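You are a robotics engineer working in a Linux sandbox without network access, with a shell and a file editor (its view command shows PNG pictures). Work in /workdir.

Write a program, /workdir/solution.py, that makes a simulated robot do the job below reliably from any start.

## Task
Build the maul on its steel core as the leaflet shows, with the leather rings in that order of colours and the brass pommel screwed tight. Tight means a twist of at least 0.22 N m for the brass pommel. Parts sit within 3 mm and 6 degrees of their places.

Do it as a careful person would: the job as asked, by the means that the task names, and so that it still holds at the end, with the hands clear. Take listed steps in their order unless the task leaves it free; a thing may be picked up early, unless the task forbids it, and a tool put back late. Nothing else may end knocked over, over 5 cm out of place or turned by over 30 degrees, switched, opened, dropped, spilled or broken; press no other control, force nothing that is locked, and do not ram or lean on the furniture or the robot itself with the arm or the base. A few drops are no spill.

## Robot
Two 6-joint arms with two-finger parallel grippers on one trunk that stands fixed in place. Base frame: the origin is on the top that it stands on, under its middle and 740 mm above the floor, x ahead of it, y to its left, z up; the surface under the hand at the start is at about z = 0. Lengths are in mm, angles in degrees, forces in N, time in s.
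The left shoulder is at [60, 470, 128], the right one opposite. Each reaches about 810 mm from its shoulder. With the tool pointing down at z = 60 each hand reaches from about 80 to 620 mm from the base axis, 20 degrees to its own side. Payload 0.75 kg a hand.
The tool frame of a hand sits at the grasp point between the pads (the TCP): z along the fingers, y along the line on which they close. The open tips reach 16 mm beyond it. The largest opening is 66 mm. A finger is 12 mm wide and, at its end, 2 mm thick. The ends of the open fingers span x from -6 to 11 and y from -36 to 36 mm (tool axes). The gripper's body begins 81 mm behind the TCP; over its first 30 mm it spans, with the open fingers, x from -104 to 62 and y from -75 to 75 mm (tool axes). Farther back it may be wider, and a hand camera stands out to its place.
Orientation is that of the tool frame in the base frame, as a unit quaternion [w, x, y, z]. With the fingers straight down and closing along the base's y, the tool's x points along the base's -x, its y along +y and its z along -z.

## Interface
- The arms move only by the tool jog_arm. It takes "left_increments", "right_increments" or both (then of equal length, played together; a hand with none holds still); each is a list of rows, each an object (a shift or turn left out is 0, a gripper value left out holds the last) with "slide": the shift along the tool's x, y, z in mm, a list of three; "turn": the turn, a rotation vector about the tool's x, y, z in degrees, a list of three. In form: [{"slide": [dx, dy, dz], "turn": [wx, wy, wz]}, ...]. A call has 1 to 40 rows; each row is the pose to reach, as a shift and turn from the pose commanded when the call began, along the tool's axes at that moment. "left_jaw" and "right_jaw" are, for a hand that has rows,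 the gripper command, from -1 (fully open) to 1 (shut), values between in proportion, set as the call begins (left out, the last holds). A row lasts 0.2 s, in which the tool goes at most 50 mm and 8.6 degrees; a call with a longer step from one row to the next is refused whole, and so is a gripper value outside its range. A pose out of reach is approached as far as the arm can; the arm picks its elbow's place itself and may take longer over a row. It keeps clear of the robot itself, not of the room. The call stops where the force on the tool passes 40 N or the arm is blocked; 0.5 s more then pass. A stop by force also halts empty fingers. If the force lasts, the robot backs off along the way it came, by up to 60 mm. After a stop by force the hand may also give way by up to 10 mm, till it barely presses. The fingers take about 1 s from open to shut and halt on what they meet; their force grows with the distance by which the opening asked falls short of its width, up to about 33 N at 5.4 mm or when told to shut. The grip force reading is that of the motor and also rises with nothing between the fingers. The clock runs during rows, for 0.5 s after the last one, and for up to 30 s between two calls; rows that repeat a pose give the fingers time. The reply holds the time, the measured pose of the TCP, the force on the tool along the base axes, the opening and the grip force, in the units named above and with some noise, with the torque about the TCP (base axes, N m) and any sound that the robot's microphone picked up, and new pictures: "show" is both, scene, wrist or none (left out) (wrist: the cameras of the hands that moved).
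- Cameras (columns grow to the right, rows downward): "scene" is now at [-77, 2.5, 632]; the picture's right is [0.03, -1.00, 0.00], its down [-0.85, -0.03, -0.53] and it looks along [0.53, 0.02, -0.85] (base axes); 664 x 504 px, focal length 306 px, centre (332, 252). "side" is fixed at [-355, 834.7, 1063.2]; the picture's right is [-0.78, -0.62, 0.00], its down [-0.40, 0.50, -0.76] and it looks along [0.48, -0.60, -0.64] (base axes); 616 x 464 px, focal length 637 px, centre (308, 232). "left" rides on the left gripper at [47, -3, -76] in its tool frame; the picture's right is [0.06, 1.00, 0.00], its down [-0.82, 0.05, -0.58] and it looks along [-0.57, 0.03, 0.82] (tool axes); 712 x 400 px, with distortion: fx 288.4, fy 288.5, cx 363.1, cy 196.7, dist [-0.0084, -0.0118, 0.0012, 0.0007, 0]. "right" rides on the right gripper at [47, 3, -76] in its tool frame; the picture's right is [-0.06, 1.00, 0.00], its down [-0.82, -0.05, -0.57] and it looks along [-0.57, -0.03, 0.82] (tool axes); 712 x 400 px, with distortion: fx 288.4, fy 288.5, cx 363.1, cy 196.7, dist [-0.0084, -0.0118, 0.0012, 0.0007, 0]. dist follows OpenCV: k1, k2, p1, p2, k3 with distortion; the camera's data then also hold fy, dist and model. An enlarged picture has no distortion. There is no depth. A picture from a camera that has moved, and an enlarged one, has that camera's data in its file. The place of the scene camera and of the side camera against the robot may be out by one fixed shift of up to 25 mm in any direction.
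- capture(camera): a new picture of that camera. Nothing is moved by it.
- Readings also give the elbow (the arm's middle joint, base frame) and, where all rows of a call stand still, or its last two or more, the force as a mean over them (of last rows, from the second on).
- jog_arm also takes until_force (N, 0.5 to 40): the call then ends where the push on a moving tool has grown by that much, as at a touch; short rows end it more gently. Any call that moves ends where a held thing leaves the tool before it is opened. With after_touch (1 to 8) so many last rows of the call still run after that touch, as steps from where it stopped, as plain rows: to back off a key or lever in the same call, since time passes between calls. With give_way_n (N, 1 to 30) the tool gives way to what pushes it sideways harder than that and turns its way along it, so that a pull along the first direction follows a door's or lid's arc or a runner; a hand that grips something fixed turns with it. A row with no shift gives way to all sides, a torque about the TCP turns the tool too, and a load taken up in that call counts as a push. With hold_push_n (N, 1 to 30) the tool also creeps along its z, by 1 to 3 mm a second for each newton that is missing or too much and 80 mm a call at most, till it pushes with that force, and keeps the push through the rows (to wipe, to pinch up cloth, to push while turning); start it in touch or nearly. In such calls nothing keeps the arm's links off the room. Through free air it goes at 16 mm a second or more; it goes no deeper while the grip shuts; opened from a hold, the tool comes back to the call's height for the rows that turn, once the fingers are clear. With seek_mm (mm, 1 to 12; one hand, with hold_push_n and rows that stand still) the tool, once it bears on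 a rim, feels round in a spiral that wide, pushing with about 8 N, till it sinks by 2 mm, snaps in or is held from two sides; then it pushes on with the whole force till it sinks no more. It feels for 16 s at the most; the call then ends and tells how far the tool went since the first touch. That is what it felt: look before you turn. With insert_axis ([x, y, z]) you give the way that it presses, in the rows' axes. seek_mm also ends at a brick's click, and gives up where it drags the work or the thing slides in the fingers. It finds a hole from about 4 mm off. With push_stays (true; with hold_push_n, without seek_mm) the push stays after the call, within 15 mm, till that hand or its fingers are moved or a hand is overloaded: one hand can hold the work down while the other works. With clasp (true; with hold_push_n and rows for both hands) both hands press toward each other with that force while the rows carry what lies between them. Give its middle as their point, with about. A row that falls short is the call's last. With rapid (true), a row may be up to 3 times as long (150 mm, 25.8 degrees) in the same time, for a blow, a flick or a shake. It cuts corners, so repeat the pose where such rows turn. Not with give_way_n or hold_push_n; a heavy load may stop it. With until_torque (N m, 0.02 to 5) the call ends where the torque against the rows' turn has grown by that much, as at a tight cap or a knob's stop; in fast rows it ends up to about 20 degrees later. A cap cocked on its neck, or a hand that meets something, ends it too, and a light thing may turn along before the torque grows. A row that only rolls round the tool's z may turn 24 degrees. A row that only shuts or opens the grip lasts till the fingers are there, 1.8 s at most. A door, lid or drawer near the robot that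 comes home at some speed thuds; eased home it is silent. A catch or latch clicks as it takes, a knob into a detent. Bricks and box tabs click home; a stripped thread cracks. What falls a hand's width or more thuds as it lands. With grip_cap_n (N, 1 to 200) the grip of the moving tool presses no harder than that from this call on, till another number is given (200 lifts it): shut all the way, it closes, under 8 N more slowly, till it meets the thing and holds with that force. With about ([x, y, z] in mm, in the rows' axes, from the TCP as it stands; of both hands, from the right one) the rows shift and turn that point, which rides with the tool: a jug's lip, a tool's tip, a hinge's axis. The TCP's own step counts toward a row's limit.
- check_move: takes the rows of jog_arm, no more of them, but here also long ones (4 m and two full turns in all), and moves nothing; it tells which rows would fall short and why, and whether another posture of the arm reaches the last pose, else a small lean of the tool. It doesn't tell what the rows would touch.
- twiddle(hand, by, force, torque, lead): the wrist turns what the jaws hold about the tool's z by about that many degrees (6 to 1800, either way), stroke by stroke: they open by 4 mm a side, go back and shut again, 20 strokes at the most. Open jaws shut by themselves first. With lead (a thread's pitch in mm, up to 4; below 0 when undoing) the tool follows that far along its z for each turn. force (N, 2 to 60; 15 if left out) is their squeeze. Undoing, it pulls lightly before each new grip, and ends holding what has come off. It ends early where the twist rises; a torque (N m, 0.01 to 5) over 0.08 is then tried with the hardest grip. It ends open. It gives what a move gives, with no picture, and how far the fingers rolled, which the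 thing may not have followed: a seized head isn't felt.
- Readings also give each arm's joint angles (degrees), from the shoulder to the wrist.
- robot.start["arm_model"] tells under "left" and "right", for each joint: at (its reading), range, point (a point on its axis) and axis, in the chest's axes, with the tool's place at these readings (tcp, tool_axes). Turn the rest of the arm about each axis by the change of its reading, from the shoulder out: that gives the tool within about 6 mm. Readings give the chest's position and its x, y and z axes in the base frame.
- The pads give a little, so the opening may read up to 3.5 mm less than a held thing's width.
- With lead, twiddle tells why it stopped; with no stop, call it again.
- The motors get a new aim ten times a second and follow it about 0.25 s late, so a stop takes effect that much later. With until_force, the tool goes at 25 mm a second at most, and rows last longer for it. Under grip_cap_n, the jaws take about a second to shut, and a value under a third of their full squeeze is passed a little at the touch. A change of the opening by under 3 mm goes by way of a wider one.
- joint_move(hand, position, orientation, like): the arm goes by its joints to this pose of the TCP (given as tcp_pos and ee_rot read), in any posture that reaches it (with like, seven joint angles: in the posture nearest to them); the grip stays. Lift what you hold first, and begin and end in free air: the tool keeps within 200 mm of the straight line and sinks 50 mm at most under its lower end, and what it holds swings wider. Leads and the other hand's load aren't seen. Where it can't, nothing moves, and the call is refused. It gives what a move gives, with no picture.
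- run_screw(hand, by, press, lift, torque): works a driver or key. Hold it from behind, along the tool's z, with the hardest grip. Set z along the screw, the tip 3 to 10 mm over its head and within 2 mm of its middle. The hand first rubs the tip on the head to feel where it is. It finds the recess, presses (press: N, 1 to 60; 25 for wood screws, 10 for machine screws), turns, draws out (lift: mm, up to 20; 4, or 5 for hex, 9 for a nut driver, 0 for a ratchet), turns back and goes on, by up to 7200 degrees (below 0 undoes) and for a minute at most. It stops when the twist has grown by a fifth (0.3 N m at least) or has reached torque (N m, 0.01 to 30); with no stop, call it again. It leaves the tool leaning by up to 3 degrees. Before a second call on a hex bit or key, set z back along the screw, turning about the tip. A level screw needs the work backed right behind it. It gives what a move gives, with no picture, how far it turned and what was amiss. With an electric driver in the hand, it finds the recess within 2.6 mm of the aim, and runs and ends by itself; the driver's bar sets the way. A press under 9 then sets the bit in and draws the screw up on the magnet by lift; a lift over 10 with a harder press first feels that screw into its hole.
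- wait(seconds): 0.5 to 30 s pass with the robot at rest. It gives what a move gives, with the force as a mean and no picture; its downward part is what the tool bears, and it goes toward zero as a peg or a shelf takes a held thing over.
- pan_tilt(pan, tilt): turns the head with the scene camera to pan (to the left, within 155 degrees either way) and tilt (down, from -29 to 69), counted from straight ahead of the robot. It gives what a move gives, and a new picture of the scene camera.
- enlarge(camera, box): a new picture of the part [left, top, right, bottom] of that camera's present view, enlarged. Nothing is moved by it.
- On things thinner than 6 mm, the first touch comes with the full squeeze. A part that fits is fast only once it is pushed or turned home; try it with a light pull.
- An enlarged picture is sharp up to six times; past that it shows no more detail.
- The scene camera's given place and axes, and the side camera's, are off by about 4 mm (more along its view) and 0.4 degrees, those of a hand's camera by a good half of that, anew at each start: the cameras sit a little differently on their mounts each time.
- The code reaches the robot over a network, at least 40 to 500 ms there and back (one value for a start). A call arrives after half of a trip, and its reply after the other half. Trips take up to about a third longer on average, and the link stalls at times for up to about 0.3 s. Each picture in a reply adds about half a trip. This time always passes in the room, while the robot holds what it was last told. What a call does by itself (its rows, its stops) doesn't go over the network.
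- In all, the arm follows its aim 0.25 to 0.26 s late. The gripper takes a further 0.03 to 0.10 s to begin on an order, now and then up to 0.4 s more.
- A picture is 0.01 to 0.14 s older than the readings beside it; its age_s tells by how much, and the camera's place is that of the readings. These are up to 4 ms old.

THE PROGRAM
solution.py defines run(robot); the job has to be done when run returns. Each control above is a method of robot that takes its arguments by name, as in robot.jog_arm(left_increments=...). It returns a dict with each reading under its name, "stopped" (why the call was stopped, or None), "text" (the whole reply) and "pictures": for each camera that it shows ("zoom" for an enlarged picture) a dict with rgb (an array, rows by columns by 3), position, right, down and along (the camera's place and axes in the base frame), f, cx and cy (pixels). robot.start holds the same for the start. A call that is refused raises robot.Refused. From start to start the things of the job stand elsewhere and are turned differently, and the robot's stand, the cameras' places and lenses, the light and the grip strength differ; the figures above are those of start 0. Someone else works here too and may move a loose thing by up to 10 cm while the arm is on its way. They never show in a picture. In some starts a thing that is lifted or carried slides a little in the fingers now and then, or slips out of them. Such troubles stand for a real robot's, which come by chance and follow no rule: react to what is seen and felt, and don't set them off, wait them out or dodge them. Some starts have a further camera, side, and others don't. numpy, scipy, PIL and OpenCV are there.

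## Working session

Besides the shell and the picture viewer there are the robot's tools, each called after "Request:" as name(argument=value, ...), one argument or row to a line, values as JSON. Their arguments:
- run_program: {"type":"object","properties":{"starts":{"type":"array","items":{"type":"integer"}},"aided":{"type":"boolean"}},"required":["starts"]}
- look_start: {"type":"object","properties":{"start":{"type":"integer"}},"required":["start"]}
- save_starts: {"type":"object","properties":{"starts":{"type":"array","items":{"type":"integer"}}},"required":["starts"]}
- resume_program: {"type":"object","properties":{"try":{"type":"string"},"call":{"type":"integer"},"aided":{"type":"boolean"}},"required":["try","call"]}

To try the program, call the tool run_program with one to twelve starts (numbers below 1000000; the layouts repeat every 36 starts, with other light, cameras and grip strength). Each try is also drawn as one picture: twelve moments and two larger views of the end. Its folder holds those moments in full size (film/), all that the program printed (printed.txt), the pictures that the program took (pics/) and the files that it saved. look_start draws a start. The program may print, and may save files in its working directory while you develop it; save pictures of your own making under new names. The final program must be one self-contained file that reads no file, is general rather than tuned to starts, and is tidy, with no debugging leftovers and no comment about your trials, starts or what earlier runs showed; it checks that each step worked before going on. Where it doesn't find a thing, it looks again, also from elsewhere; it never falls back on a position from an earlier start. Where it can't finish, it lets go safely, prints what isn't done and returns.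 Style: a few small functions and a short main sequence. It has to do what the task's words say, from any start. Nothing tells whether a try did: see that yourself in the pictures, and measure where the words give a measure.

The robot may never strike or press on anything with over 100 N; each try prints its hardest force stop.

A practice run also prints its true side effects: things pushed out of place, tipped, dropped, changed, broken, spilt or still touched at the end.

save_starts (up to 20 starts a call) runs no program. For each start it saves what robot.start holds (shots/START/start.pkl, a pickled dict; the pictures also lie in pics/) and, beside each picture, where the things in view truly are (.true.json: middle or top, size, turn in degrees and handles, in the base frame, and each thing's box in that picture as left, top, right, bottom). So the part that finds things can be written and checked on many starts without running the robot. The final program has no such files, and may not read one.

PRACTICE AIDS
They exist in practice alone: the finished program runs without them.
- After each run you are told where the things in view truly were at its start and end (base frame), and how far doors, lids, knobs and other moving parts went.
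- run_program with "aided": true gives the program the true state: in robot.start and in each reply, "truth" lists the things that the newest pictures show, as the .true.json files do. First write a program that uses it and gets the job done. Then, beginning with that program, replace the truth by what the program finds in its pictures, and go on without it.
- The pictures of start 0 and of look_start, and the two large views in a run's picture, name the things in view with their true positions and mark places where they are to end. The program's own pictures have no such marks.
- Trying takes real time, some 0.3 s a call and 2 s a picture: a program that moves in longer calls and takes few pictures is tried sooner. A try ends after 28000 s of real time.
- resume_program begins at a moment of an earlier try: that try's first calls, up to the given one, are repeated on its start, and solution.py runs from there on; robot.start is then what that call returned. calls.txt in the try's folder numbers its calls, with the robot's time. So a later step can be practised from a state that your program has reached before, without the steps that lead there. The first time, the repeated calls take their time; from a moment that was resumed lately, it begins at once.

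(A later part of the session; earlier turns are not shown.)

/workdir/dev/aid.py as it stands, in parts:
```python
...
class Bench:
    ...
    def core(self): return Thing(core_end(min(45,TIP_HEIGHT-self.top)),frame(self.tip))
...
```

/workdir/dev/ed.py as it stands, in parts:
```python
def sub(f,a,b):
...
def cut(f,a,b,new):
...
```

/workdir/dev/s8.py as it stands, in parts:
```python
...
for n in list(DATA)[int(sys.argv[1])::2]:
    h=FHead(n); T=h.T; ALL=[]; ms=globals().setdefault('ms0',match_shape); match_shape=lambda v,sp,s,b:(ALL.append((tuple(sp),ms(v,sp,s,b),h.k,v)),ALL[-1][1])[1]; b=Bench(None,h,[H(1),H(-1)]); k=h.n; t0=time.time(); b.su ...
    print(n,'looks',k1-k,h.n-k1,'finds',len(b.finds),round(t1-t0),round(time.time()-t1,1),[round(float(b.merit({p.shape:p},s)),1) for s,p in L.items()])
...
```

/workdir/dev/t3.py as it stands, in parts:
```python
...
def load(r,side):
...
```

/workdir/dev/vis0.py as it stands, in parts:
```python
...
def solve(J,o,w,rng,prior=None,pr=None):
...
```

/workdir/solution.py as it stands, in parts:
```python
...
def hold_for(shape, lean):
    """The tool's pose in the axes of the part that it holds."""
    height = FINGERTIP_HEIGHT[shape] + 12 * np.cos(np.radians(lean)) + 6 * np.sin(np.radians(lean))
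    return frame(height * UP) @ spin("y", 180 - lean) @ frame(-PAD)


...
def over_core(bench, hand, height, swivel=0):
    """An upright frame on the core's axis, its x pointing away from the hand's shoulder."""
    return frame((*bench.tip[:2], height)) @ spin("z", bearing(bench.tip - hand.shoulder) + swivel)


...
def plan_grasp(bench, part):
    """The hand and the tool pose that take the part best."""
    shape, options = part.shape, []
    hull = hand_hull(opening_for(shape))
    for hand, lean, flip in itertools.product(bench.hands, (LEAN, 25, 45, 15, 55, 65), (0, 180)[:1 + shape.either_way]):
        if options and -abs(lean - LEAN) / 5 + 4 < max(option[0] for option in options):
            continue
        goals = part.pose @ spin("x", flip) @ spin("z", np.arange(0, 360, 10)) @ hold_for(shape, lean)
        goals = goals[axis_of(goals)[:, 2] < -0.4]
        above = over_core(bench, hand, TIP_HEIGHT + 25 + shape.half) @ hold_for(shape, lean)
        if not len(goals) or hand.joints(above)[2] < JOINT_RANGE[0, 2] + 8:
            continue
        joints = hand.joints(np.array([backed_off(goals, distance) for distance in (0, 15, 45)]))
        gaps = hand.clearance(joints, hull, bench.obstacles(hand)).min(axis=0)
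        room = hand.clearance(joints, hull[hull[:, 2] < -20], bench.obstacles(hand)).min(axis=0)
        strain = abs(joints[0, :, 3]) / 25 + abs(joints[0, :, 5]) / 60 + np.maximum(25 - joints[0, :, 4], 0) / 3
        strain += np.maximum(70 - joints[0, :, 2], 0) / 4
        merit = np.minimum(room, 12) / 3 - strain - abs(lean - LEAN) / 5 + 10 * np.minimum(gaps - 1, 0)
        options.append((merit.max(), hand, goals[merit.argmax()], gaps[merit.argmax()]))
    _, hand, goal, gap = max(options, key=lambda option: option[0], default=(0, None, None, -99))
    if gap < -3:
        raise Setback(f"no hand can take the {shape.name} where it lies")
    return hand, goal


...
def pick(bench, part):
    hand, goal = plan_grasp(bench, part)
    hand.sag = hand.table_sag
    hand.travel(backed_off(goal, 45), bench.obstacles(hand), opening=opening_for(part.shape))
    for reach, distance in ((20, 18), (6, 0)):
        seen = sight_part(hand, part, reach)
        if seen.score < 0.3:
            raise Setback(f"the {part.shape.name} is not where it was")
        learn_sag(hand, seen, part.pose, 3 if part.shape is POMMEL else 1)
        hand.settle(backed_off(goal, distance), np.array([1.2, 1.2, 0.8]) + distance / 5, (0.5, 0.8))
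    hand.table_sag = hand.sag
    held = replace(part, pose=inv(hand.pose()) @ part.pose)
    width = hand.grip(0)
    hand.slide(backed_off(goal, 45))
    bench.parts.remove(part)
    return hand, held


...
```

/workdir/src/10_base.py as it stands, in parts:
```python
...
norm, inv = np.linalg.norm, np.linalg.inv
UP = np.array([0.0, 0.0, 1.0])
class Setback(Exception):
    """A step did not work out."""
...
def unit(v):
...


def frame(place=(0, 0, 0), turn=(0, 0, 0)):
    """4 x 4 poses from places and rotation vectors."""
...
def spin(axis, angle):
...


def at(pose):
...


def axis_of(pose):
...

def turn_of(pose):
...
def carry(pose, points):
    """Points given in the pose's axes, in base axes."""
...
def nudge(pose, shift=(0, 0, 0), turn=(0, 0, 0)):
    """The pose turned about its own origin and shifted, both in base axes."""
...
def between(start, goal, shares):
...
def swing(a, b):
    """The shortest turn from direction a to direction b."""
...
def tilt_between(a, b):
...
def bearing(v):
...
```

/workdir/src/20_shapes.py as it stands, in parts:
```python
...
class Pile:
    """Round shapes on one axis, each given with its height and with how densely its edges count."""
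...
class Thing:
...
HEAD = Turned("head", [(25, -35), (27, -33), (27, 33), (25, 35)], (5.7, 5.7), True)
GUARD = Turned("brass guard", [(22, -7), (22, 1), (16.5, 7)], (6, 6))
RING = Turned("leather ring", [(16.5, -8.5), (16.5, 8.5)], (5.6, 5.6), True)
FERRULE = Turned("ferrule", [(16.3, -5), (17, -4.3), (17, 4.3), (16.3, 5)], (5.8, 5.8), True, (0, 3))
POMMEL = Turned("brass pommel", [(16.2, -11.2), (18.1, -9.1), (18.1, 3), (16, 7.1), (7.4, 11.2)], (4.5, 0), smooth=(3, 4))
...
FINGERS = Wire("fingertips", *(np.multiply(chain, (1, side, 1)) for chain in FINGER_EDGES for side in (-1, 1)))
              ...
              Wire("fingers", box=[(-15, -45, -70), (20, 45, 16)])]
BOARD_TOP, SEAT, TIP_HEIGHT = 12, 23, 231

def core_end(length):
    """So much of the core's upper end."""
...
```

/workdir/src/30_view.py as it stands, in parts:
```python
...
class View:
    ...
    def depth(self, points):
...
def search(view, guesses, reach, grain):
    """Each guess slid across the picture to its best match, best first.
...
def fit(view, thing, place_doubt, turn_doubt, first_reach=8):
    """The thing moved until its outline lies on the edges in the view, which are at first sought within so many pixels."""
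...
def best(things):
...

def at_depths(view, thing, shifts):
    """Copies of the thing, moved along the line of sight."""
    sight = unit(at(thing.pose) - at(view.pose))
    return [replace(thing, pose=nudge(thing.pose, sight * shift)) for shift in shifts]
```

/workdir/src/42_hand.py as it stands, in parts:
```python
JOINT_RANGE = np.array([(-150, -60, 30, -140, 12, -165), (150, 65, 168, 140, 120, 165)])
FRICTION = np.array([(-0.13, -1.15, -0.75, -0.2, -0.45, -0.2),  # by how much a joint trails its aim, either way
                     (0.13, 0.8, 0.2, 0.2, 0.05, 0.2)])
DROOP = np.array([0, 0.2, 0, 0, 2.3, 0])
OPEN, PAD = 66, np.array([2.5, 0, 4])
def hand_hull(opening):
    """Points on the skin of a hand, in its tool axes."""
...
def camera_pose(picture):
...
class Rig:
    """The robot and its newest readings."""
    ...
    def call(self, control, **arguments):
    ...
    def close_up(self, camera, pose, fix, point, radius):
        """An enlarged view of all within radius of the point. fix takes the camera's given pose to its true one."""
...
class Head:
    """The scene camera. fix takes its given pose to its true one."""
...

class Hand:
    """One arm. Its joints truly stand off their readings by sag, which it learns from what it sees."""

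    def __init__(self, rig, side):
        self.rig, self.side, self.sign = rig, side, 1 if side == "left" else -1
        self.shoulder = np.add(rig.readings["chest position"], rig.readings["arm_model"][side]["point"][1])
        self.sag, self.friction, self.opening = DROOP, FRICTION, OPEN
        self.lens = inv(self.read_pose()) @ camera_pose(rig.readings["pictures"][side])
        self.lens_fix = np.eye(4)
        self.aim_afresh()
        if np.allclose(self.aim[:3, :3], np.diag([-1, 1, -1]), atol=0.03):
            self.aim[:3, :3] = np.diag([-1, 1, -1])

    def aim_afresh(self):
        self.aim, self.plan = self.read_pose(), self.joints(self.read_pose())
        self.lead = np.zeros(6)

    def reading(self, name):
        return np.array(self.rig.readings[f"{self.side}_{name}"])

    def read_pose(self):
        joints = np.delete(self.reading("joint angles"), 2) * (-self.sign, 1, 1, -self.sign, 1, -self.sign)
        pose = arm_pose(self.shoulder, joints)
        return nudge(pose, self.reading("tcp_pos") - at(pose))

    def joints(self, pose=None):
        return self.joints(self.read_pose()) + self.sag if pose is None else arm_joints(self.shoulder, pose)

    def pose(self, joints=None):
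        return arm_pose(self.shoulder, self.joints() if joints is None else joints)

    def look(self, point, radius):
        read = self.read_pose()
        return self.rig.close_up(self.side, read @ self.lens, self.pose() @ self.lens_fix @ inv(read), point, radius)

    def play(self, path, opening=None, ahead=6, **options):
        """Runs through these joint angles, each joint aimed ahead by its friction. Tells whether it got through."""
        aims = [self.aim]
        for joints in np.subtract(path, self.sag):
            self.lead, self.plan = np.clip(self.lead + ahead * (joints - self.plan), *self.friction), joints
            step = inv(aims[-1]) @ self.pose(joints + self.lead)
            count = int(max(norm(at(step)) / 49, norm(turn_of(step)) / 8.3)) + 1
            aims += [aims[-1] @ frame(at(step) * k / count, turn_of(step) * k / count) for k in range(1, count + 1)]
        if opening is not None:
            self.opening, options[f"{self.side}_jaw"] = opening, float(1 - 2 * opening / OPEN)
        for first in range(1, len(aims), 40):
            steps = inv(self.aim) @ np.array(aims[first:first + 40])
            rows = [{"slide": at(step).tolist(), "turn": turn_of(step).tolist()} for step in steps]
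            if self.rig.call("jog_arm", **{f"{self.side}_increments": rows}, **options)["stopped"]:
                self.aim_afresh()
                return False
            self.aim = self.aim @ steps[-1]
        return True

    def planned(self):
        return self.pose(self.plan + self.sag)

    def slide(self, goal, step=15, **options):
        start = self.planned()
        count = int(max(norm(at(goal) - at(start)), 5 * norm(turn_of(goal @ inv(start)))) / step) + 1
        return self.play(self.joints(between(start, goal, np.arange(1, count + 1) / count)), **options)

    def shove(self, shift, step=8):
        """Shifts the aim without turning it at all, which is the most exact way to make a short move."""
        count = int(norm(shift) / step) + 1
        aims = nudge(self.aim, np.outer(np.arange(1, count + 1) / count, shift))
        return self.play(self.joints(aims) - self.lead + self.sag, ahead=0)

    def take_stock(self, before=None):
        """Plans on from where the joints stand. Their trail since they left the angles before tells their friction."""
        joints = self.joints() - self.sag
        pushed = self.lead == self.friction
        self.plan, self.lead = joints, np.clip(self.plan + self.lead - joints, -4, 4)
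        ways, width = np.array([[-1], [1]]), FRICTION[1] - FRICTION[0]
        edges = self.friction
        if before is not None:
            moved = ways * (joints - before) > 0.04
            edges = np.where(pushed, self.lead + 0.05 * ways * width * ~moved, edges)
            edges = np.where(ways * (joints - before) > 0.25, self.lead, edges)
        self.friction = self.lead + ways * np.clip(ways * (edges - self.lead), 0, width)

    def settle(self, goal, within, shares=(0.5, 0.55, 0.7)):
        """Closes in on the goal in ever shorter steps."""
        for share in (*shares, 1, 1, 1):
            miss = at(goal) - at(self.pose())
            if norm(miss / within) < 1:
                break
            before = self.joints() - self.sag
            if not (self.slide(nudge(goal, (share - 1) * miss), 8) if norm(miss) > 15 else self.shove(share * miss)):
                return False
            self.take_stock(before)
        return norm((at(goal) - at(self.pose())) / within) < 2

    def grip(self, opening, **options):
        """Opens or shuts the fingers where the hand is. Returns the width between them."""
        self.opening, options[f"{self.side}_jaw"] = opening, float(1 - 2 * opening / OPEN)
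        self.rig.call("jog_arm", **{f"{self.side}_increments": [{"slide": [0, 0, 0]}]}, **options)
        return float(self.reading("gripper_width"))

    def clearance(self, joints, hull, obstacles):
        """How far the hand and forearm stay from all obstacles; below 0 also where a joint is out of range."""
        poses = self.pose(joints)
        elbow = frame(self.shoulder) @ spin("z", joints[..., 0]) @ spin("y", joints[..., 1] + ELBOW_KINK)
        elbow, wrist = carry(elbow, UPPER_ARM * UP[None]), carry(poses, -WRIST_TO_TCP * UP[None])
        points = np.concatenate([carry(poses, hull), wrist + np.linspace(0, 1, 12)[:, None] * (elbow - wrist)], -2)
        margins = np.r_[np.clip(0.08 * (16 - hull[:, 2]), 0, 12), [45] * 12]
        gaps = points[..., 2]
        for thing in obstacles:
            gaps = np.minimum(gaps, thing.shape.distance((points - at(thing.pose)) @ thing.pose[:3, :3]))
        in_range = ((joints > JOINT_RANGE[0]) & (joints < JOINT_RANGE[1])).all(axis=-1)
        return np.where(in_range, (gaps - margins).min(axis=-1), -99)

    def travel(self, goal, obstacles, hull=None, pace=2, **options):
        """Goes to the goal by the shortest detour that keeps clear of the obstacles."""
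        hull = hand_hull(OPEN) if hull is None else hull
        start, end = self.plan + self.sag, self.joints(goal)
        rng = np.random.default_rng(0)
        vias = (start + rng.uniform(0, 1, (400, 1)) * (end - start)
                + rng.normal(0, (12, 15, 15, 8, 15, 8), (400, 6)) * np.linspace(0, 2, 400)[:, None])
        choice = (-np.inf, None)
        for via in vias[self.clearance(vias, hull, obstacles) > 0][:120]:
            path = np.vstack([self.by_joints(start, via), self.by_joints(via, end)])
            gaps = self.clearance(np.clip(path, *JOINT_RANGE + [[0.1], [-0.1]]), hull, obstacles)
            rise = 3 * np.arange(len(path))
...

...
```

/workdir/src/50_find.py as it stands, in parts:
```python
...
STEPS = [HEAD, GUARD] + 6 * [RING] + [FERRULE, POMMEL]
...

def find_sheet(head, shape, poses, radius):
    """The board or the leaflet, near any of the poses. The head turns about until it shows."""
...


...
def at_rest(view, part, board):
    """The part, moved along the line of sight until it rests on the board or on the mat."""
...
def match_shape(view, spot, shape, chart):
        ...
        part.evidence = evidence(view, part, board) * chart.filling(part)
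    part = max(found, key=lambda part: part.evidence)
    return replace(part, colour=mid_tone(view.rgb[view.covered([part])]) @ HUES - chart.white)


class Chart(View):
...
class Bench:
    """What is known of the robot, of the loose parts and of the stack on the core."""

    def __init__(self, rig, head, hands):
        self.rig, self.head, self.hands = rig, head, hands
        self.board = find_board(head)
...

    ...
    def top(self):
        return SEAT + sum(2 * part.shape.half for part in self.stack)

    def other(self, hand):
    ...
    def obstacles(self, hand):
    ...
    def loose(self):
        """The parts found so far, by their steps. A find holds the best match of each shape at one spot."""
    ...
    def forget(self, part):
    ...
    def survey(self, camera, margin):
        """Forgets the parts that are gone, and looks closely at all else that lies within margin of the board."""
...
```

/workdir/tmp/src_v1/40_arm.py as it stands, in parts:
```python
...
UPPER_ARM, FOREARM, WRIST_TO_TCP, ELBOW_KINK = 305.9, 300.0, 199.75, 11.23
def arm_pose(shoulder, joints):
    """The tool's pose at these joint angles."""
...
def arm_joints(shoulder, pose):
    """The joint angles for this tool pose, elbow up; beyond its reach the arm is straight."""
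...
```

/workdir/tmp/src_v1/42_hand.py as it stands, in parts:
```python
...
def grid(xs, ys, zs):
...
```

```bash
cd /workdir && cp -r src tmp/src_v2 && python3 - <<'EOF'
exec(open('dev/ed.py').read())
f='src/42_hand.py'
cut(f,'class Hand:','','''class Hand:
    """One arm. Its joints truly stand off their readings by a sag, which it learns from what it sees."""

    def __init__(self, rig, side):
        self.rig, self.side, self.sign = rig, side, 1 if side == "left" else -1
        self.shoulder = np.add(rig.readings["chest position"], rig.readings["arm_model"][side]["point"][1])
        self.lens = inv(self.read_pose()) @ camera_pose(rig.readings["pictures"][side])
        self.lens_fix, self.sags, self.friction = np.eye(4), [], FRICTION
        self.opening, self.load, self.source = OPEN, None, None
        self.aim_afresh()
        if np.allclose(self.aim[:3, :3], np.diag([-1, 1, -1]), atol=0.03):
            self.aim[:3, :3] = np.diag([-1, 1, -1])

    def aim_afresh(self):
        self.aim, self.plan = self.read_pose(), self.joints(self.read_pose())
        self.lead = np.zeros(6)

    def reading(self, name):
        return np.array(self.rig.readings[f"{self.side}_{name}"])

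    def read_pose(self):
        joints = np.delete(self.reading("joint angles"), 2) * (-self.sign, 1, 1, -self.sign, 1, -self.sign)
        pose = arm_pose(self.shoulder, joints)
        return nudge(pose, self.reading("tcp_pos") - at(pose))

    def sag(self, joints):
        """The sag in this posture, from the nearest postures in which it was learnt."""
        if not self.sags:
            return DROOP
        postures, sags = np.moveaxis(self.sags, 1, 0)
        return np.average(sags, axis=0, weights=(9 + ((postures - joints) ** 2).sum(axis=1)) ** -2.0)

    def true_joints(self, read):
        return read + self.sag(read + self.sag(read))

    def joints(self, pose=None):
        return self.true_joints(self.joints(self.read_pose())) if pose is None else arm_joints(self.shoulder, pose)

    def pose(self, joints=None):
        return arm_pose(self.shoulder, self.joints() if joints is None else joints)

    def planned(self):
        return self.pose(self.true_joints(self.plan))

    def held(self):
        return replace(self.load, pose=self.pose() @ self.load.pose)

    def look(self, point, radius):
        read = self.read_pose()
        return self.rig.close_up(self.side, read @ self.lens, self.pose() @ self.lens_fix @ inv(read), point, radius)

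    def learn_sag(self, seen, true, tilt_doubt=0.5):
        """Corrects the sag so that the thing that the hand has seen comes to lie at its true pose."""
        joints, relative = self.joints(), inv(self.pose()) @ seen.pose
        spread, noise = np.diag([1, 1, 1, 2, 2, 2]), np.diag([0.01] * 3 + [tilt_doubt ** 2] * 3)
        noise[3:, 3:] += 4 * seen.doubt[3:, 3:]
        for _ in range(2):
            poses = self.pose(joints + np.vstack([np.zeros(6), 0.1 * np.eye(6)])) @ relative
            misses = np.c_[at(true) - at(poses), np.degrees(np.cross(axis_of(poses), axis_of(true)))]
            rates = 10 * (misses[0] - misses[1:]).T
            joints = joints + spread @ rates.T @ np.linalg.solve(rates @ spread @ rates.T + noise, misses[0])
            noise[3:, 3:] *= 100
        self.sags = [entry for entry in self.sags if norm(entry[0] - joints) > 18]
        self.sags.append((joints, joints - self.joints(self.read_pose())))

    def jog(self, steps, opening, options):
        """Sends these steps as rows. Tells whether they were run to the end."""
        if opening is not None:
            self.opening, options = opening, {**options, f"{self.side}_jaw": float(1 - 2 * opening / OPEN)}
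        rows = [{"slide": at(step).tolist(), "turn": turn_of(step).tolist()} for step in steps]
        stopped = self.rig.call("jog_arm", **{f"{self.side}_increments": rows}, **options)["stopped"]
        self.aim = self.aim @ steps[-1]
        if stopped:
            self.aim_afresh()
        if self.load and self.reading("gripper_width") < 6:
            lost, self.load = self.load, None
            raise Setback(f"the {lost.shape.name} slipped out of the fingers")
        return not stopped

    def grip(self, opening):
        """Opens or shuts the fingers where the hand is. Returns the width between them."""
        self.load = None
        self.jog([np.eye(4)], opening, {})
        return float(self.reading("gripper_width"))

    def play(self, path, opening=None, ahead=6, **options):
        """Runs through these joint angles, each joint aimed ahead by its friction. Tells whether it got through."""
        aims = [self.aim]
        for joints in np.clip(path, *JOINT_RANGE):
            joints = joints - self.sag(joints)
            self.lead, self.plan = np.clip(self.lead + ahead * (joints - self.plan), *self.friction), joints
            step = inv(aims[-1]) @ self.pose(joints + self.lead)
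            count = int(max(norm(at(step)) / 49, norm(turn_of(step)) / 8.3)) + 1
            aims += [aims[-1] @ frame(at(step) * k / count, turn_of(step) * k / count) for k in range(1, count + 1)]
        return all(self.jog(inv(self.aim) @ aims[k:k + 40], opening, options) for k in range(1, len(aims), 40))

    def slide(self, goal, step=12, **options):
        start = self.planned()
        count = int(max(norm(at(goal) - at(start)), 5 * norm(turn_of(goal @ inv(start)))) / step) + 1
        return self.play(self.joints(between(start, goal, np.arange(1, count + 1) / count)), **options)

    def shove(self, shift, step=8):
        """Shifts the aim without turning it at all, which is the most exact way to make a short move."""
        count = int(norm(shift) / step) + 1
        aims = nudge(self.aim, np.outer(np.arange(1, count + 3).clip(max=count) / count, shift))
        self.plan = self.joints(aims[-1]) - self.lead
        return self.jog(inv(self.aim) @ aims, None, {})

    def take_stock(self, before=None):
        """Plans on from where the joints stand. Their trail since they left the angles before tells their friction."""
        joints = self.joints(self.read_pose())
        pushed = self.lead == self.friction
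        self.plan, self.lead = joints, np.clip(self.plan + self.lead - joints, -4, 4)
        ways, width = np.array([[-1], [1]]), FRICTION[1] - FRICTION[0]
        edges = self.friction
        if before is not None:
            moved = ways * (joints - before) > 0.04
            edges = np.where(pushed, self.lead + 0.05 * ways * width * ~moved, edges)
            edges = np.where(ways * (joints - before) > 0.25, self.lead, edges)
        self.friction = self.lead + ways * np.clip(ways * (edges - self.lead), 0, width)

    def settle(self, goal, within, shares=(0.5, 0.7), point=PAD):
        """Closes in on the goal in ever shorter steps, till this point of the tool is within so many mm of its place."""
        for share in (*shares, 1, 1, 1, 0):
            miss = (carry(goal, point) - carry(self.pose(), point))[0]
            if norm(miss / within) < 1 or not share:
                return norm(miss / within) < 3
            before = self.joints(self.read_pose())
            if not (self.slide(nudge(goal, (share - 1) * miss), 8) if norm(miss) > 15 else self.shove(share * miss)):
                return False
            self.take_stock(before)

    def hull(self):
        if self.load is None:
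            return hand_hull(max(self.opening, 40))
        return np.vstack([hand_hull(2 * self.load.shape.radius), carry(self.load.pose, self.load.shape.corners)])

    def clearance(self, joints, hull, obstacles):
        """How far the hand and forearm stay from all obstacles; below 0 also where a joint is out of range."""
        poses = self.pose(joints)
        elbow = frame(self.shoulder) @ spin("z", joints[..., 0]) @ spin("y", joints[..., 1] + ELBOW_KINK)
        elbow, wrist = carry(elbow, UPPER_ARM * UP[None]), carry(poses, -WRIST_TO_TCP * UP[None])
        points = np.concatenate([carry(poses, hull), wrist + np.linspace(0, 1, 12)[:, None] * (elbow - wrist)], -2)
        margins = np.r_[np.clip(0.08 * (16 - hull[:, 2]), 0, 12), [45] * 12]
        gaps = points[..., 2]
        for thing in obstacles:
            gaps = np.minimum(gaps, thing.shape.distance((points - at(thing.pose)) @ thing.pose[:3, :3]))
        in_range = ((joints > JOINT_RANGE[0]) & (joints < JOINT_RANGE[1])).all(axis=-1)
        return np.where(in_range, (gaps - margins).min(axis=-1), -99)

    def by_joints(self, start, end):
        poses = self.pose(np.linspace(start, end, 6))
        steps = inv(poses[:-1]) @ poses[1:]
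        count = int(5 * max(norm(at(steps), axis=1).max() / 18, norm(turn_of(steps), axis=1).max() / 3.6)) + 1
        return np.linspace(start, end, count + 1)[1:]

    def route(self, goal, obstacles):
        """Joint angles that lead to the goal by the shortest detour that keeps clear of the obstacles."""
        start, end, hull = self.true_joints(self.plan), self.joints(goal), self.hull()
        rng = np.random.default_rng(0)
        vias = (start + rng.uniform(0, 1, (400, 1)) * (end - start)
                + rng.normal(0, (12, 15, 15, 8, 15, 8), (400, 6)) * np.linspace(0, 2, 400)[:, None])
        choice = (-12, None)
        for via in vias[self.clearance(vias, hull, obstacles) > 0][:120]:
            path = np.vstack([self.by_joints(start, via), self.by_joints(via, end)])
            gaps = self.clearance(np.clip(path, *JOINT_RANGE + [[0.1], [-0.1]]), hull, obstacles)
            rise = 3 * np.arange(len(path))
            spare = (gaps - np.minimum(25, np.minimum(gaps[0] + rise, gaps[-1] + rise[::-1]))).min()
            choice = max(choice, (spare, path), key=lambda entry: entry[0])
            if spare > -2:
                break
        if choice[1] is None:
            raise Setback(f"the {self.side} hand finds no clear way")
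        return choice[1]

    def travel(self, goal, obstacles, opening=None):
        """Goes to the goal round the obstacles, and once more slowly if it is stopped."""
        for pace in (2, 1):
            if abs(self.joints(goal) - self.joints()).max() < 3 and opening in (None, self.opening):
                return
            path, self.friction = self.route(goal, obstacles), (self.friction + FRICTION) / 2
            if self.play([path[0], *path[pace:-2:pace], *path[-2:], path[-1]], opening):
                return self.take_stock()
        raise Setback(f"the {self.side} hand is held up")
''')
f='src/50_find.py'
sub(f,'''    part = max(found, key=lambda part: part.evidence)
''','''    part = max(found, key=lambda part: part.evidence)
    if axis_of(part.pose)[2] > 0.99:
        part = at_rest(view, replace(part, pose=frame(at(part.pose))), board)
''')
open(f,'a').write('''
    def shows_stacked(self, camera, step):
        """Whether this camera shows the part of that step in its place on the core."""
        place = Thing(STEPS[step], frame((*self.tip[:2], height_of(step) + STEPS[step].half)))
        view = camera.look(at(place.pose), place.shape.half + 40)
        seen = find(view, place, 10, 1)
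        seen, = at_depths(view, seen, [view.depth(at(place.pose)) - view.depth(at(seen.pose))])
        return seen.score > 0.4 and norm(at(seen.pose) - at(place.pose)) < (10 if place.shape is POMMEL else 5)

    def check_stack(self):
        """Adds the next part to the known stack if it sits there. Tells whether it does."""
        step = len(self.stack)
        if any(self.shows_stacked(camera, step) for camera in (self.head, *self.hands)):
            self.stack.append(Thing(STEPS[step], frame((*self.tip[:2], height_of(step) + STEPS[step].half))))
        return len(self.stack) > step
''')
sub(f,'SEAT + sum(2 * part.shape.half for part in self.stack)','height_of(len(self.stack))')
sub(f,'def find_sheet','''def height_of(step):
    """The height of the stack before that step."""
    return SEAT + sum(2 * shape.half for shape in STEPS[:step])


def find(view, thing, reach, tilt_doubt):
    """The thing in this view, within reach of where it is expected and tilted by about tilt_doubt at most."""
    across = view.pose[:3, 0], np.cross(view.pose[:3, 0], axis_of(thing.pose))
    depths = np.linspace(-1, 1, 7) * (0.4 * reach + 0.03 * view.depth(at(thing.pose)))
    tilts = grid(*2 * [(-tilt_doubt, 0, tilt_doubt) if tilt_doubt > 1 else (0,)]) @ across
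    guesses = [guess for pose in nudge(thing.pose, turn=tilts) for guess in at_depths(view, replace(thing, pose=pose), depths)]
    found = [fit(view, match, 20, tilt_doubt) for match in search(view, guesses, reach, 0.5)[:16]]
    return max(found, key=lambda seen: seen.score - 0.02 * (tilt_between(seen.pose, thing.pose) / tilt_doubt) ** 2)


def find_sheet''')
sub('src/20_shapes.py','12, 23, 231','12, 24, 231')
sub('src/30_view.py','''def at_depths(''','''def as_far_as(view, thing, point):
    """The thing, moved along the line of sight until it is as far away as the point."""
    return at_depths(view, thing, [norm(point - at(view.pose)) - norm(at(thing.pose) - at(view.pose))])[0]


def at_depths(''')
sub(f,'''        seen = find(view, place, 10, 1)
        seen, = at_depths(view, seen, [view.depth(at(place.pose)) - view.depth(at(seen.pose))])
''','''        seen = as_far_as(view, find(view, place, 10, 1), at(place.pose))
''')
EOF
cat > src/60_work.py <<'EOF'


# -------------------------------------------------------------- getting set

FINGERTIP_HEIGHT = {HEAD: 5, GUARD: -5.3, RING: -5, FERRULE: -3.3, POMMEL: -8}  # above the part's middle
LEAN = 35  # between the fingers and the axis of the part, so that the core passes by the hand


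def hold_for(shape, lean):
    """The tool's pose in the axes of the part that it holds."""
    height = FINGERTIP_HEIGHT[shape] + 12 * np.cos(np.radians(lean)) + 6 * np.sin(np.radians(lean))
    return frame(height * UP) @ spin("y", 180 - lean) @ frame(-PAD)


def opening_for(shape):
    return min(OPEN, 2 * shape.radius + 18)


def backed_off(pose, distance):
    return nudge(pose, distance * unit(UP - axis_of(pose)))


def over_core(bench, hand, height, swivel=0):
    """An upright frame on the core's axis, its x pointing away from the hand's shoulder."""
    return frame((*bench.tip[:2], height)) @ spin("z", bearing(bench.tip - hand.shoulder) + swivel)


def rest_pose(bench, hand):
    return frame(bench.tip) @ spin("z", -80 * hand.sign) @ frame((-300, 0, 60)) @ spin("y", 157)


def watch_poses(bench, hand):
    """Two poses from which the hand looks up at the core's tip, the nearer one first."""
    poses = frame(bench.tip) @ spin("z", np.array([-43, -103]) * hand.sign) @ frame((-150, 0, -45)) @ spin("y", 125)
    return sorted(poses, key=lambda pose: norm(at(pose) - at(hand.pose())))


def find_fingers(hand):
    """Corrects the place of the hand's camera by where it shows the open fingertips. Tells whether it does."""
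    view = hand.look(carry(hand.pose(), 12 * UP)[0], 32)
    guesses = at_depths(view, Thing(FINGERS, hand.pose()), range(-8, 9, 2))
    found = best(fit(view, guess, 5, 0.1) for guess in search(view, guesses, 10, 0.6)[:2])
    if found.score > 0.5:
        hand.lens_fix = inv(found.pose) @ hand.pose() @ hand.lens_fix
    return found.score > 0.5


def find_tip(view, bench, reach):
    """The core's tip in this view. A short end is found together with the parts below it."""
    end = core_end(min(45, TIP_HEIGHT - bench.top - 2))
    below = [(part.shape, at(part.pose)[2] - TIP_HEIGHT, 1) for part in bench.stack if at(part.pose)[2] > 190]
    tip = find(view, Thing(Pile((end, 0, 3), *below), frame(bench.tip)), reach, 2)
    if below:
        closer = search(view, [replace(tip, shape=Pile((end, 0, 3)))], 1.5, 0.3)[0]
        tip = replace(tip, pose=fit(view, closer, 1, 0.1, 3).pose)
    return as_far_as(view, tip, bench.tip)


def get_set(robot):
    """Clears the view, finds the board and the leaflet, and lets each hand learn its sag round the core."""
    rig = Rig(robot)
    hands = [Hand(rig, "left"), Hand(rig, "right")]
    for hand in hands:
        aside = frame((260, 540 * hand.sign, 290)) @ spin("y", 180)
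        lens_known = find_fingers(hand)
        hand.slide(nudge(hand.planned(), 25 * UP))
        hand.travel(aside, [], OPEN)
        if not lens_known:
            find_fingers(hand)
    bench = Bench(Head(rig), hands)
    bench.survey(bench.head, 96)
    for hand in hands:
        above = over_core(bench, hand, TIP_HEIGHT + 45) @ hold_for(RING, LEAN + 5)
        for pose in (*watch_poses(bench, hand), above, rest_pose(bench, hand)):
            hand.travel(pose, bench.obstacles(hand))
            tip = find_tip(hand.look(bench.tip - 15 * UP, 55), bench, 25)
            if tip.score > 0.4:
                hand.learn_sag(tip, frame(bench.tip))
    return bench


# ------------------------------------------------------------------ picking

def next_part(bench):
    """The part for the next step. A ring is told by its colour, so all that are left are sought first."""
    step = len(bench.stack)
    alike = {k for k in range(step, len(STEPS)) if STEPS[k] is STEPS[step]}
    for margin, camera in itertools.product((96, 280), (bench.head, *bench.hands)):
        bench.survey(camera, margin)
        if alike <= set(bench.loose()):
            break
    if step not in bench.loose():
        raise Setback(f"the {STEPS[step].name} is not to be seen")
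    return bench.loose()[step]


def plan_grasp(bench, part):
    """The hand and the tool pose that take the part best."""
    shape, options = part.shape, []
    hull = hand_hull(opening_for(shape))
    for lean, hand, flip in itertools.product((LEAN, 45, 25, 55, 15, 65), bench.hands, (0, 180)[:1 + shape.either_way]):
        if any(option[0] > 4 - abs(lean - LEAN) / 5 for option in options):
            break
        goals = part.pose @ spin("x", flip) @ spin("z", np.arange(0, 360, 10)) @ hold_for(shape, lean)
        goals = goals[axis_of(goals)[:, 2] < -0.4]
        elbow = hand.joints(over_core(bench, hand, TIP_HEIGHT + 45 + shape.half) @ hold_for(shape, lean))[2]
        if not len(goals) or elbow < JOINT_RANGE[0, 2] + 6:
            continue
        joints = hand.joints(np.array([backed_off(goals, distance) for distance in (0, 15, 45)]))
        gaps = hand.clearance(joints, hull, bench.obstacles(hand)).min(axis=0)
        room = hand.clearance(joints, hull[hull[:, 2] < -20], bench.obstacles(hand)).min(axis=0)
        strain = abs(joints[0, :, 3]) / 25 + abs(joints[0, :, 5]) / 60 + np.maximum(25 - joints[0, :, 4], 0) / 3
        strain += np.maximum(70 - joints[0, :, 2], 0) / 4 + max(52 - elbow, 0) / 4
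        merit = np.minimum(room, 12) / 3 - strain - abs(lean - LEAN) / 5 + 10 * np.minimum(gaps - 1, 0)
        options.append((merit.max(), hand, goals[merit.argmax()], gaps[merit.argmax()]))
    _, hand, goal, gap = max(options, key=lambda option: option[0], default=(0, None, None, -99))
    if gap < -5:
        raise Setback(f"no hand can take the {shape.name} where it lies")
    return hand, goal


def sight_part(hand, part, reach):
    """The part as the hand's own camera shows it."""
    view = hand.look(at(part.pose), np.hypot(part.shape.radius, part.shape.half) + reach)
    seen = find(view, part, reach, 5)
    return seen if seen.score > 0.5 else best([seen, find(view, part, reach, 14)])


def pick(bench, part):
    """Takes the part and lifts it. Returns the hand that holds it."""
    hand, goal = plan_grasp(bench, part)
    hand.travel(backed_off(goal, 45), bench.obstacles(hand), opening_for(part.shape))
    bench.forget(part)
    hold = inv(part.pose) @ goal
    for reach, distance in ((20, 20), (8, 0)):
        seen = sight_part(hand, part, reach)
        if seen.score < 0.35:
            raise Setback(f"the {part.shape.name} is not where it was")
        if tilt_between(seen.pose, part.pose) > 5 and axis_of(part.pose)[2] < 0.99:
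            part = replace(part, pose=nudge(part.pose, turn=swing(axis_of(part.pose), axis_of(seen.pose))))
        hand.learn_sag(seen, part.pose, 3 if part.shape is POMMEL else 1)
        hand.settle(backed_off(part.pose @ hold, distance), np.array([1.2, 1.2, 0.8]) + distance / 5)
    hand.source = hand.pose()
    width = hand.grip(0)
    hand.load = replace(part, pose=inv(hand.source) @ part.pose)
    if not -5 < width - 2 * part.shape.radius < 2:
        hand.grip(opening_for(part.shape))
    hand.slide(backed_off(hand.source, 45))
    if hand.load is None:
        raise Setback(f"the fingers did not take the {part.shape.name} squarely")
    check_load(hand)
    return hand


def check_load(hand):
    """Looks how the part lies in the fingers."""
    seen = sight_part(hand, hand.held(), 10)
    if seen.score < 0.3:
        raise Setback(f"the {seen.shape.name} has shifted in the fingers")
    hand.load = replace(seen, pose=inv(hand.pose()) @ seen.pose)


# ---------------------------------------------------------------- threading

def mouth_of(load):
    """The middle of the held part's lower face in the tool's axes, z up its bore, x the way that the fingers lean."""
    z = -axis_of(load.pose) * np.sign(load.pose[2, 2] + load.pose[0, 2])
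    x = unit(np.cross((0, 1, 0), z))
    mouth = frame(at(load.pose) - load.shape.half * z)
    mouth[:3, :3] = np.transpose([x, np.cross(z, x), z])
    return mouth


def holding_at(bench, hand, height, swivel=0):
    """The tool's pose that holds the part upright on the core's axis, its lower face at that height."""
    return over_core(bench, hand, height, swivel) @ inv(mouth_of(hand.load))


def hover(bench, hand, height, within):
    return hand.settle(holding_at(bench, hand, TIP_HEIGHT + height), (within, within, 2.5), point=at(mouth_of(hand.load)))


def sight_over_core(bench, hand):
    """Corrects the pose of the held part by how the other hand sees it against the core's tip, from two sides."""
    watcher, eyes, rays, normals = bench.other(hand), [], [], []
    for pose in watch_poses(bench, watcher):
        watcher.travel(pose, bench.obstacles(watcher))
        tool, part = hand.pose(), hand.held()
        low, high = bench.tip - 40 * UP, at(part.pose) + (part.shape.half + 14) * UP
        view = watcher.look((low + high) / 2, norm(high - low) / 2)
        tip = find_tip(view, bench, 12)
        seen = find(view, replace(part, pose=nudge(part.pose, at(tip.pose) - bench.tip)), 15, 4)
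        if tip.score < 0.3 or seen.score < 0.3:
            raise Setback(f"the {part.shape.name} does not show over the core")
        fix = frame(bench.tip, swing(axis_of(tip.pose), UP)) @ frame(-at(tip.pose))
        eyes.append(at(fix @ view.pose))
        rays.append(at(fix @ seen.pose) - eyes[-1])
        normals.append(np.cross(rays[-1], axis_of(fix @ seen.pose)))
    axis = np.cross(*normals)
    normals.append(np.cross(normals[1], rays[1]))
    place = np.linalg.solve(normals, np.sum(np.multiply(normals, eyes + eyes[1:]), axis=1))
    if norm(place - at(part.pose)) > 20:
        raise Setback(f"the two looks at the {part.shape.name} do not agree")
    hand.load = replace(part, pose=inv(tool) @ frame(place, swing(UP, axis * axis[2])))


def sight_pommel(bench, hand, gap):
    """The ferrule as this hand sees it, and the gap between it and the pommel, which is about as given."""
    ferrule = next(part for part in bench.stack if part.shape is FERRULE)
    rise = FERRULE.half + POMMEL.half
    pommel = Thing(POMMEL, nudge(ferrule.pose, (rise + gap) * UP))
    view = hand.look(bench.tip - 4 * UP, 36)
    below, above = find(view, ferrule, 12, 2), find(view, pommel, 12, 2)
    if min(below.score, above.score) < 0.25:
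        raise Setback("the pommel does not show on the core")
    above = as_far_as(view, above, at(below.pose) + (rise + gap) * UP)
    return below, (at(above.pose) - at(below.pose))[2] - rise


def enter(bench, hand):
    """Sets the held part over the core's tip. Tells whether the tip has gone into the bore."""
    hover(bench, hand, 26, 3)
    sight_over_core(bench, hand)
    if hand.load.shape is not POMMEL:
        hover(bench, hand, 4, 0.6)
        hand.slide(holding_at(bench, hand, TIP_HEIGHT - 15), 4)
        return at(hand.pose() @ mouth_of(hand.load))[2] < TIP_HEIGHT - 9
    hover(bench, hand, 10, 0.7)
    sight_over_core(bench, hand)
    hover(bench, hand, 2.5, 0.35)
    hand.slide(holding_at(bench, hand, TIP_HEIGHT - 9), 2)
    return sight_pommel(bench, bench.other(hand), 8)[1] < 8


def thread(bench, hand):
    """Slides the held part down the core as far as the hand has room, or starts the pommel on its thread."""
    hand.travel(holding_at(bench, hand, TIP_HEIGHT + 45), bench.obstacles(hand))
    for _ in range(6):
        if enter(bench, hand):
            break
        hand.slide(holding_at(bench, hand, TIP_HEIGHT + 42), 6)
    else:
        raise Setback(f"the {hand.load.shape.name} does not go onto the core")
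    if hand.load.shape is POMMEL:
        hand.play(within_room(hand, holding_at(bench, hand, TIP_HEIGHT - 7, np.arange(0, -46, -5)), [bench.leaflet]))
    else:
        heights = np.linspace(TIP_HEIGHT - 15, max(bench.top + 1.5, 45), 80)
        way = within_room(hand, np.array([holding_at(bench, hand, height) for height in heights]), bench.obstacles(hand))
        hand.settle(hand.pose(way[-1]), (3, 3, 2), (0.4, 0.6, 0.85))


def within_room(hand, poses, obstacles):
    """The joint angles for these poses, for as long as the body of the hand keeps clear of the obstacles."""
    joints, hull = hand.joints(poses), hand.hull()
    free = hand.clearance(joints[1:], hull[hull[:, 2] < -70], obstacles) > 3
    return joints[:1 + np.cumprod(free).sum()]


def stand_back(bench):
    """Lets go of a part on the core, puts any other back, and takes both hands out of the view."""
    for hand in sorted(bench.hands, key=lambda hand: norm((at(hand.pose()) - bench.tip)[:2])):
        beside, opening = norm((at(hand.pose()) - bench.tip)[:2]), opening_for(hand.load.shape if hand.load else POMMEL)
        if hand.load and (beside > 25 or at(hand.pose() @ mouth_of(hand.load))[2] > TIP_HEIGHT):
            hand.travel(backed_off(hand.source, 45), bench.obstacles(hand))
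            hand.settle(nudge(hand.source, 2 * UP), 2)
            hand.grip(opening)
            hand.slide(backed_off(hand.source, 45))
        elif beside < 25:
            hand.grip(opening)
            hand.slide(nudge(hand.planned(), 25 * UP - 70 * unit(axis_of(hand.pose()) * (1, 1, 0))))
        hand.travel(rest_pose(bench, hand), bench.obstacles(hand), OPEN)


# ----------------------------------------------------------------- screwing

PITCH, TIGHT = 1.25, 0.3  # mm a turn, N m


def round_pommel(bench, hand, gap, swivel):
    return over_core(bench, hand, height_of(9) + gap + 8, swivel) @ spin("y", 130) @ frame((-PAD[0], 0, 0))


def swivel_to(bench, hand, gap, end, pace=7.5, **options):
    """Swings the hand round the core's axis. Tells whether it got to the end."""
    start = (bearing(axis_of(hand.planned())) - bearing(bench.tip - hand.shoulder) + 180) % 360 - 180
    swivels = np.linspace(start, end, int(abs(end - start) / pace) + 2)[1:]
    return hand.play(hand.joints(round_pommel(bench, hand, gap, swivels)), **options)


def stroke(bench, hand, gap, sweep, pace):
    """Takes the pommel, turns it clockwise and lets go. Tells whether it was too tight for the whole sweep."""
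    swivel_to(bench, hand, gap, sweep / 2)
    hand.take_stock()
    hand.settle(round_pommel(bench, hand, gap, sweep / 2), 2.5, ())
    if abs(hand.grip(0) - 2 * POMMEL.radius) > 5:
        raise Setback("the fingers missed the pommel")
    through = swivel_to(bench, hand, gap - 1.5, -sweep / 2, pace, until_torque=TIGHT)
    why = hand.rig.readings["stopped"]
    hand.grip(opening_for(POMMEL))
    return not through and "torque" in why


def screw_down(bench):
    """Runs the pommel down in long strokes and tightens it in short ones."""
    hand, gap = min(bench.hands, key=lambda hand: norm(bench.tip - hand.shoulder)), 6
    start = round_pommel(bench, hand, gap, 0)
    hand.travel(backed_off(start, 55), bench.obstacles(hand), opening_for(POMMEL))
    for move in (lambda: hand.settle(start, 3), lambda: swivel_to(bench, hand, gap, -55), lambda: swivel_to(bench, hand, gap, 55), lambda: 0):
        ferrule, gap = sight_pommel(bench, hand, gap)
        hand.learn_sag(ferrule, bench.stack[-2].pose, 1)
        move()
    for _ in range(12):
        count = min(5, int((gap - 0.2) / (PITCH / 3)))
        if count < 1 or any(stroke(bench, hand, gap - k * PITCH / 3, 120, 7.5) for k in range(count)):
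            break
        gap = sight_pommel(bench, hand, gap - count * PITCH / 3)[1]
    for _ in range(20):
        if stroke(bench, hand, 0, 40, 3) and sight_pommel(bench, hand, 0)[1] < 0.8:
            return
    raise Setback("the pommel does not come tight")
EOF
cat > src/90_main.py <<'EOF'


# --------------------------------------------------------------------- main

def attempt(action, bench):
    """Runs the action. Tells whether it went without a setback."""
    try:
        action(bench)
        return True
    except Setback as setback:
        print(f"Setback: {setback}.")
        return False


def add_part(bench):
    thread(bench, pick(bench, next_part(bench)))


def clear_hands(bench):
    if not any(attempt(stand_back, bench) for _ in range(3)):
        raise Setback("the hands cannot get clear")


def build(bench):
    for shape in STEPS:
        for _ in range(5):
            attempt(add_part, bench)
            clear_hands(bench)
            if bench.check_stack():
                break
        else:
            raise Setback(f"the {shape.name} of step {len(bench.stack) + 2} and all after it are not on the core")
    for _ in range(2):
        tight = attempt(screw_down, bench)
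        clear_hands(bench)
        if tight:
            return
    raise Setback("the pommel is not screwed tight")


def run(robot):
    try:
        build(get_set(robot))
        print("The maul is built.")
    except (Setback, robot.Refused) as setback:
        print(f"Not done: {setback}.")
EOF
python3 - <<'EOF'
exec(open('/workdir/dev/ed.py').read())
f='/workdir/src/50_find.py'
sub(f,'''    def __init__(self, rig, head, hands):
        self.rig, self.head, self.hands = rig, head, hands''','''    def __init__(self, head, hands):
        self.head, self.hands = head, hands''')
sub('/workdir/dev/s8.py','Bench(None,h','Bench(h')
EOF
grep -n "stopped\|until" runs/0{08,09,10,11,12,13,19}_start3/log.txt | head -3; grep -ho "[0-9] [a-z][a-z ,]\{12,\}.*" runs/*/log.txt | cut -c1-150 | sort | uniq -c | sort -rn | head
```

```text
runs/008_start3/log.txt:48:    52.3 right 6 [360.9   6.2 288.9] [ -8.  -16.3 -13.9] 52.2 32.8 stopped in row 3 (right hand): the force on the tool changed by as much as was asked; the commanded pose now lies on the row's line, as far along as the tool got 
runs/008_start3/log.txt:76:    87.5 left 11 [ 262.1 -147.1   97. ] [ 1.  -2.  -0.1] 43.1 32.8 stopped in row 4 (left hand): the force on the tool passed its limit at 40 N (the readings are from after the stop); the commanded pose is now the measured one 
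runs/008_start3/log.txt:77:    89.4 left 26 [ 273.3 -115.6  102.8] [-3.  10.9 -1.8] 43.1 33.0 stopped in row 6 (left hand): the force on the tool passed its limit at 40 N (the readings are from after the stop); the commanded pose is now the measured one 
      2 1 is at the shoulder); short by 365.0 mm and 0.0 degrees; no clear posture reaches the last pose from here)
      1 9 leather ring [-1.3 -4.1  0.9] [-0.2 -0.3  0. ] 0.83
      1 9 leather ring [-0.2  1.1 -0.1] [-1.2 -0.3  0. ] 0.7
      1 8 stopped in row 4 (left hand): the force on the tool passed its limit at 40 N (the readings are from after the stop); the commanded pose is now the m
      1 8 stopped in row 3 (right hand): the force on the tool changed by as much as was asked; the commanded pose now lies on the row's line, as far along as
      1 8 leather ring [0.7 0.1 0.5] [-0.5  0.1 -0. ] 0.73
      1 8 leather ring [-5.  -2.8 -6.7] [-1.3  0.1  0. ] 0.8
      1 7 leather ring [-0.3  0.5  1. ] [-0.2 -0.1  0. ] 0.73
      1 7 leather ring [ 0.7  0.6 -0.4] [ 0.2 -0.2  0. ] 0.74
      1 6 leather ring [0.  0.5 0.1] [-0.1 -0.2  0. ] 0.76
```

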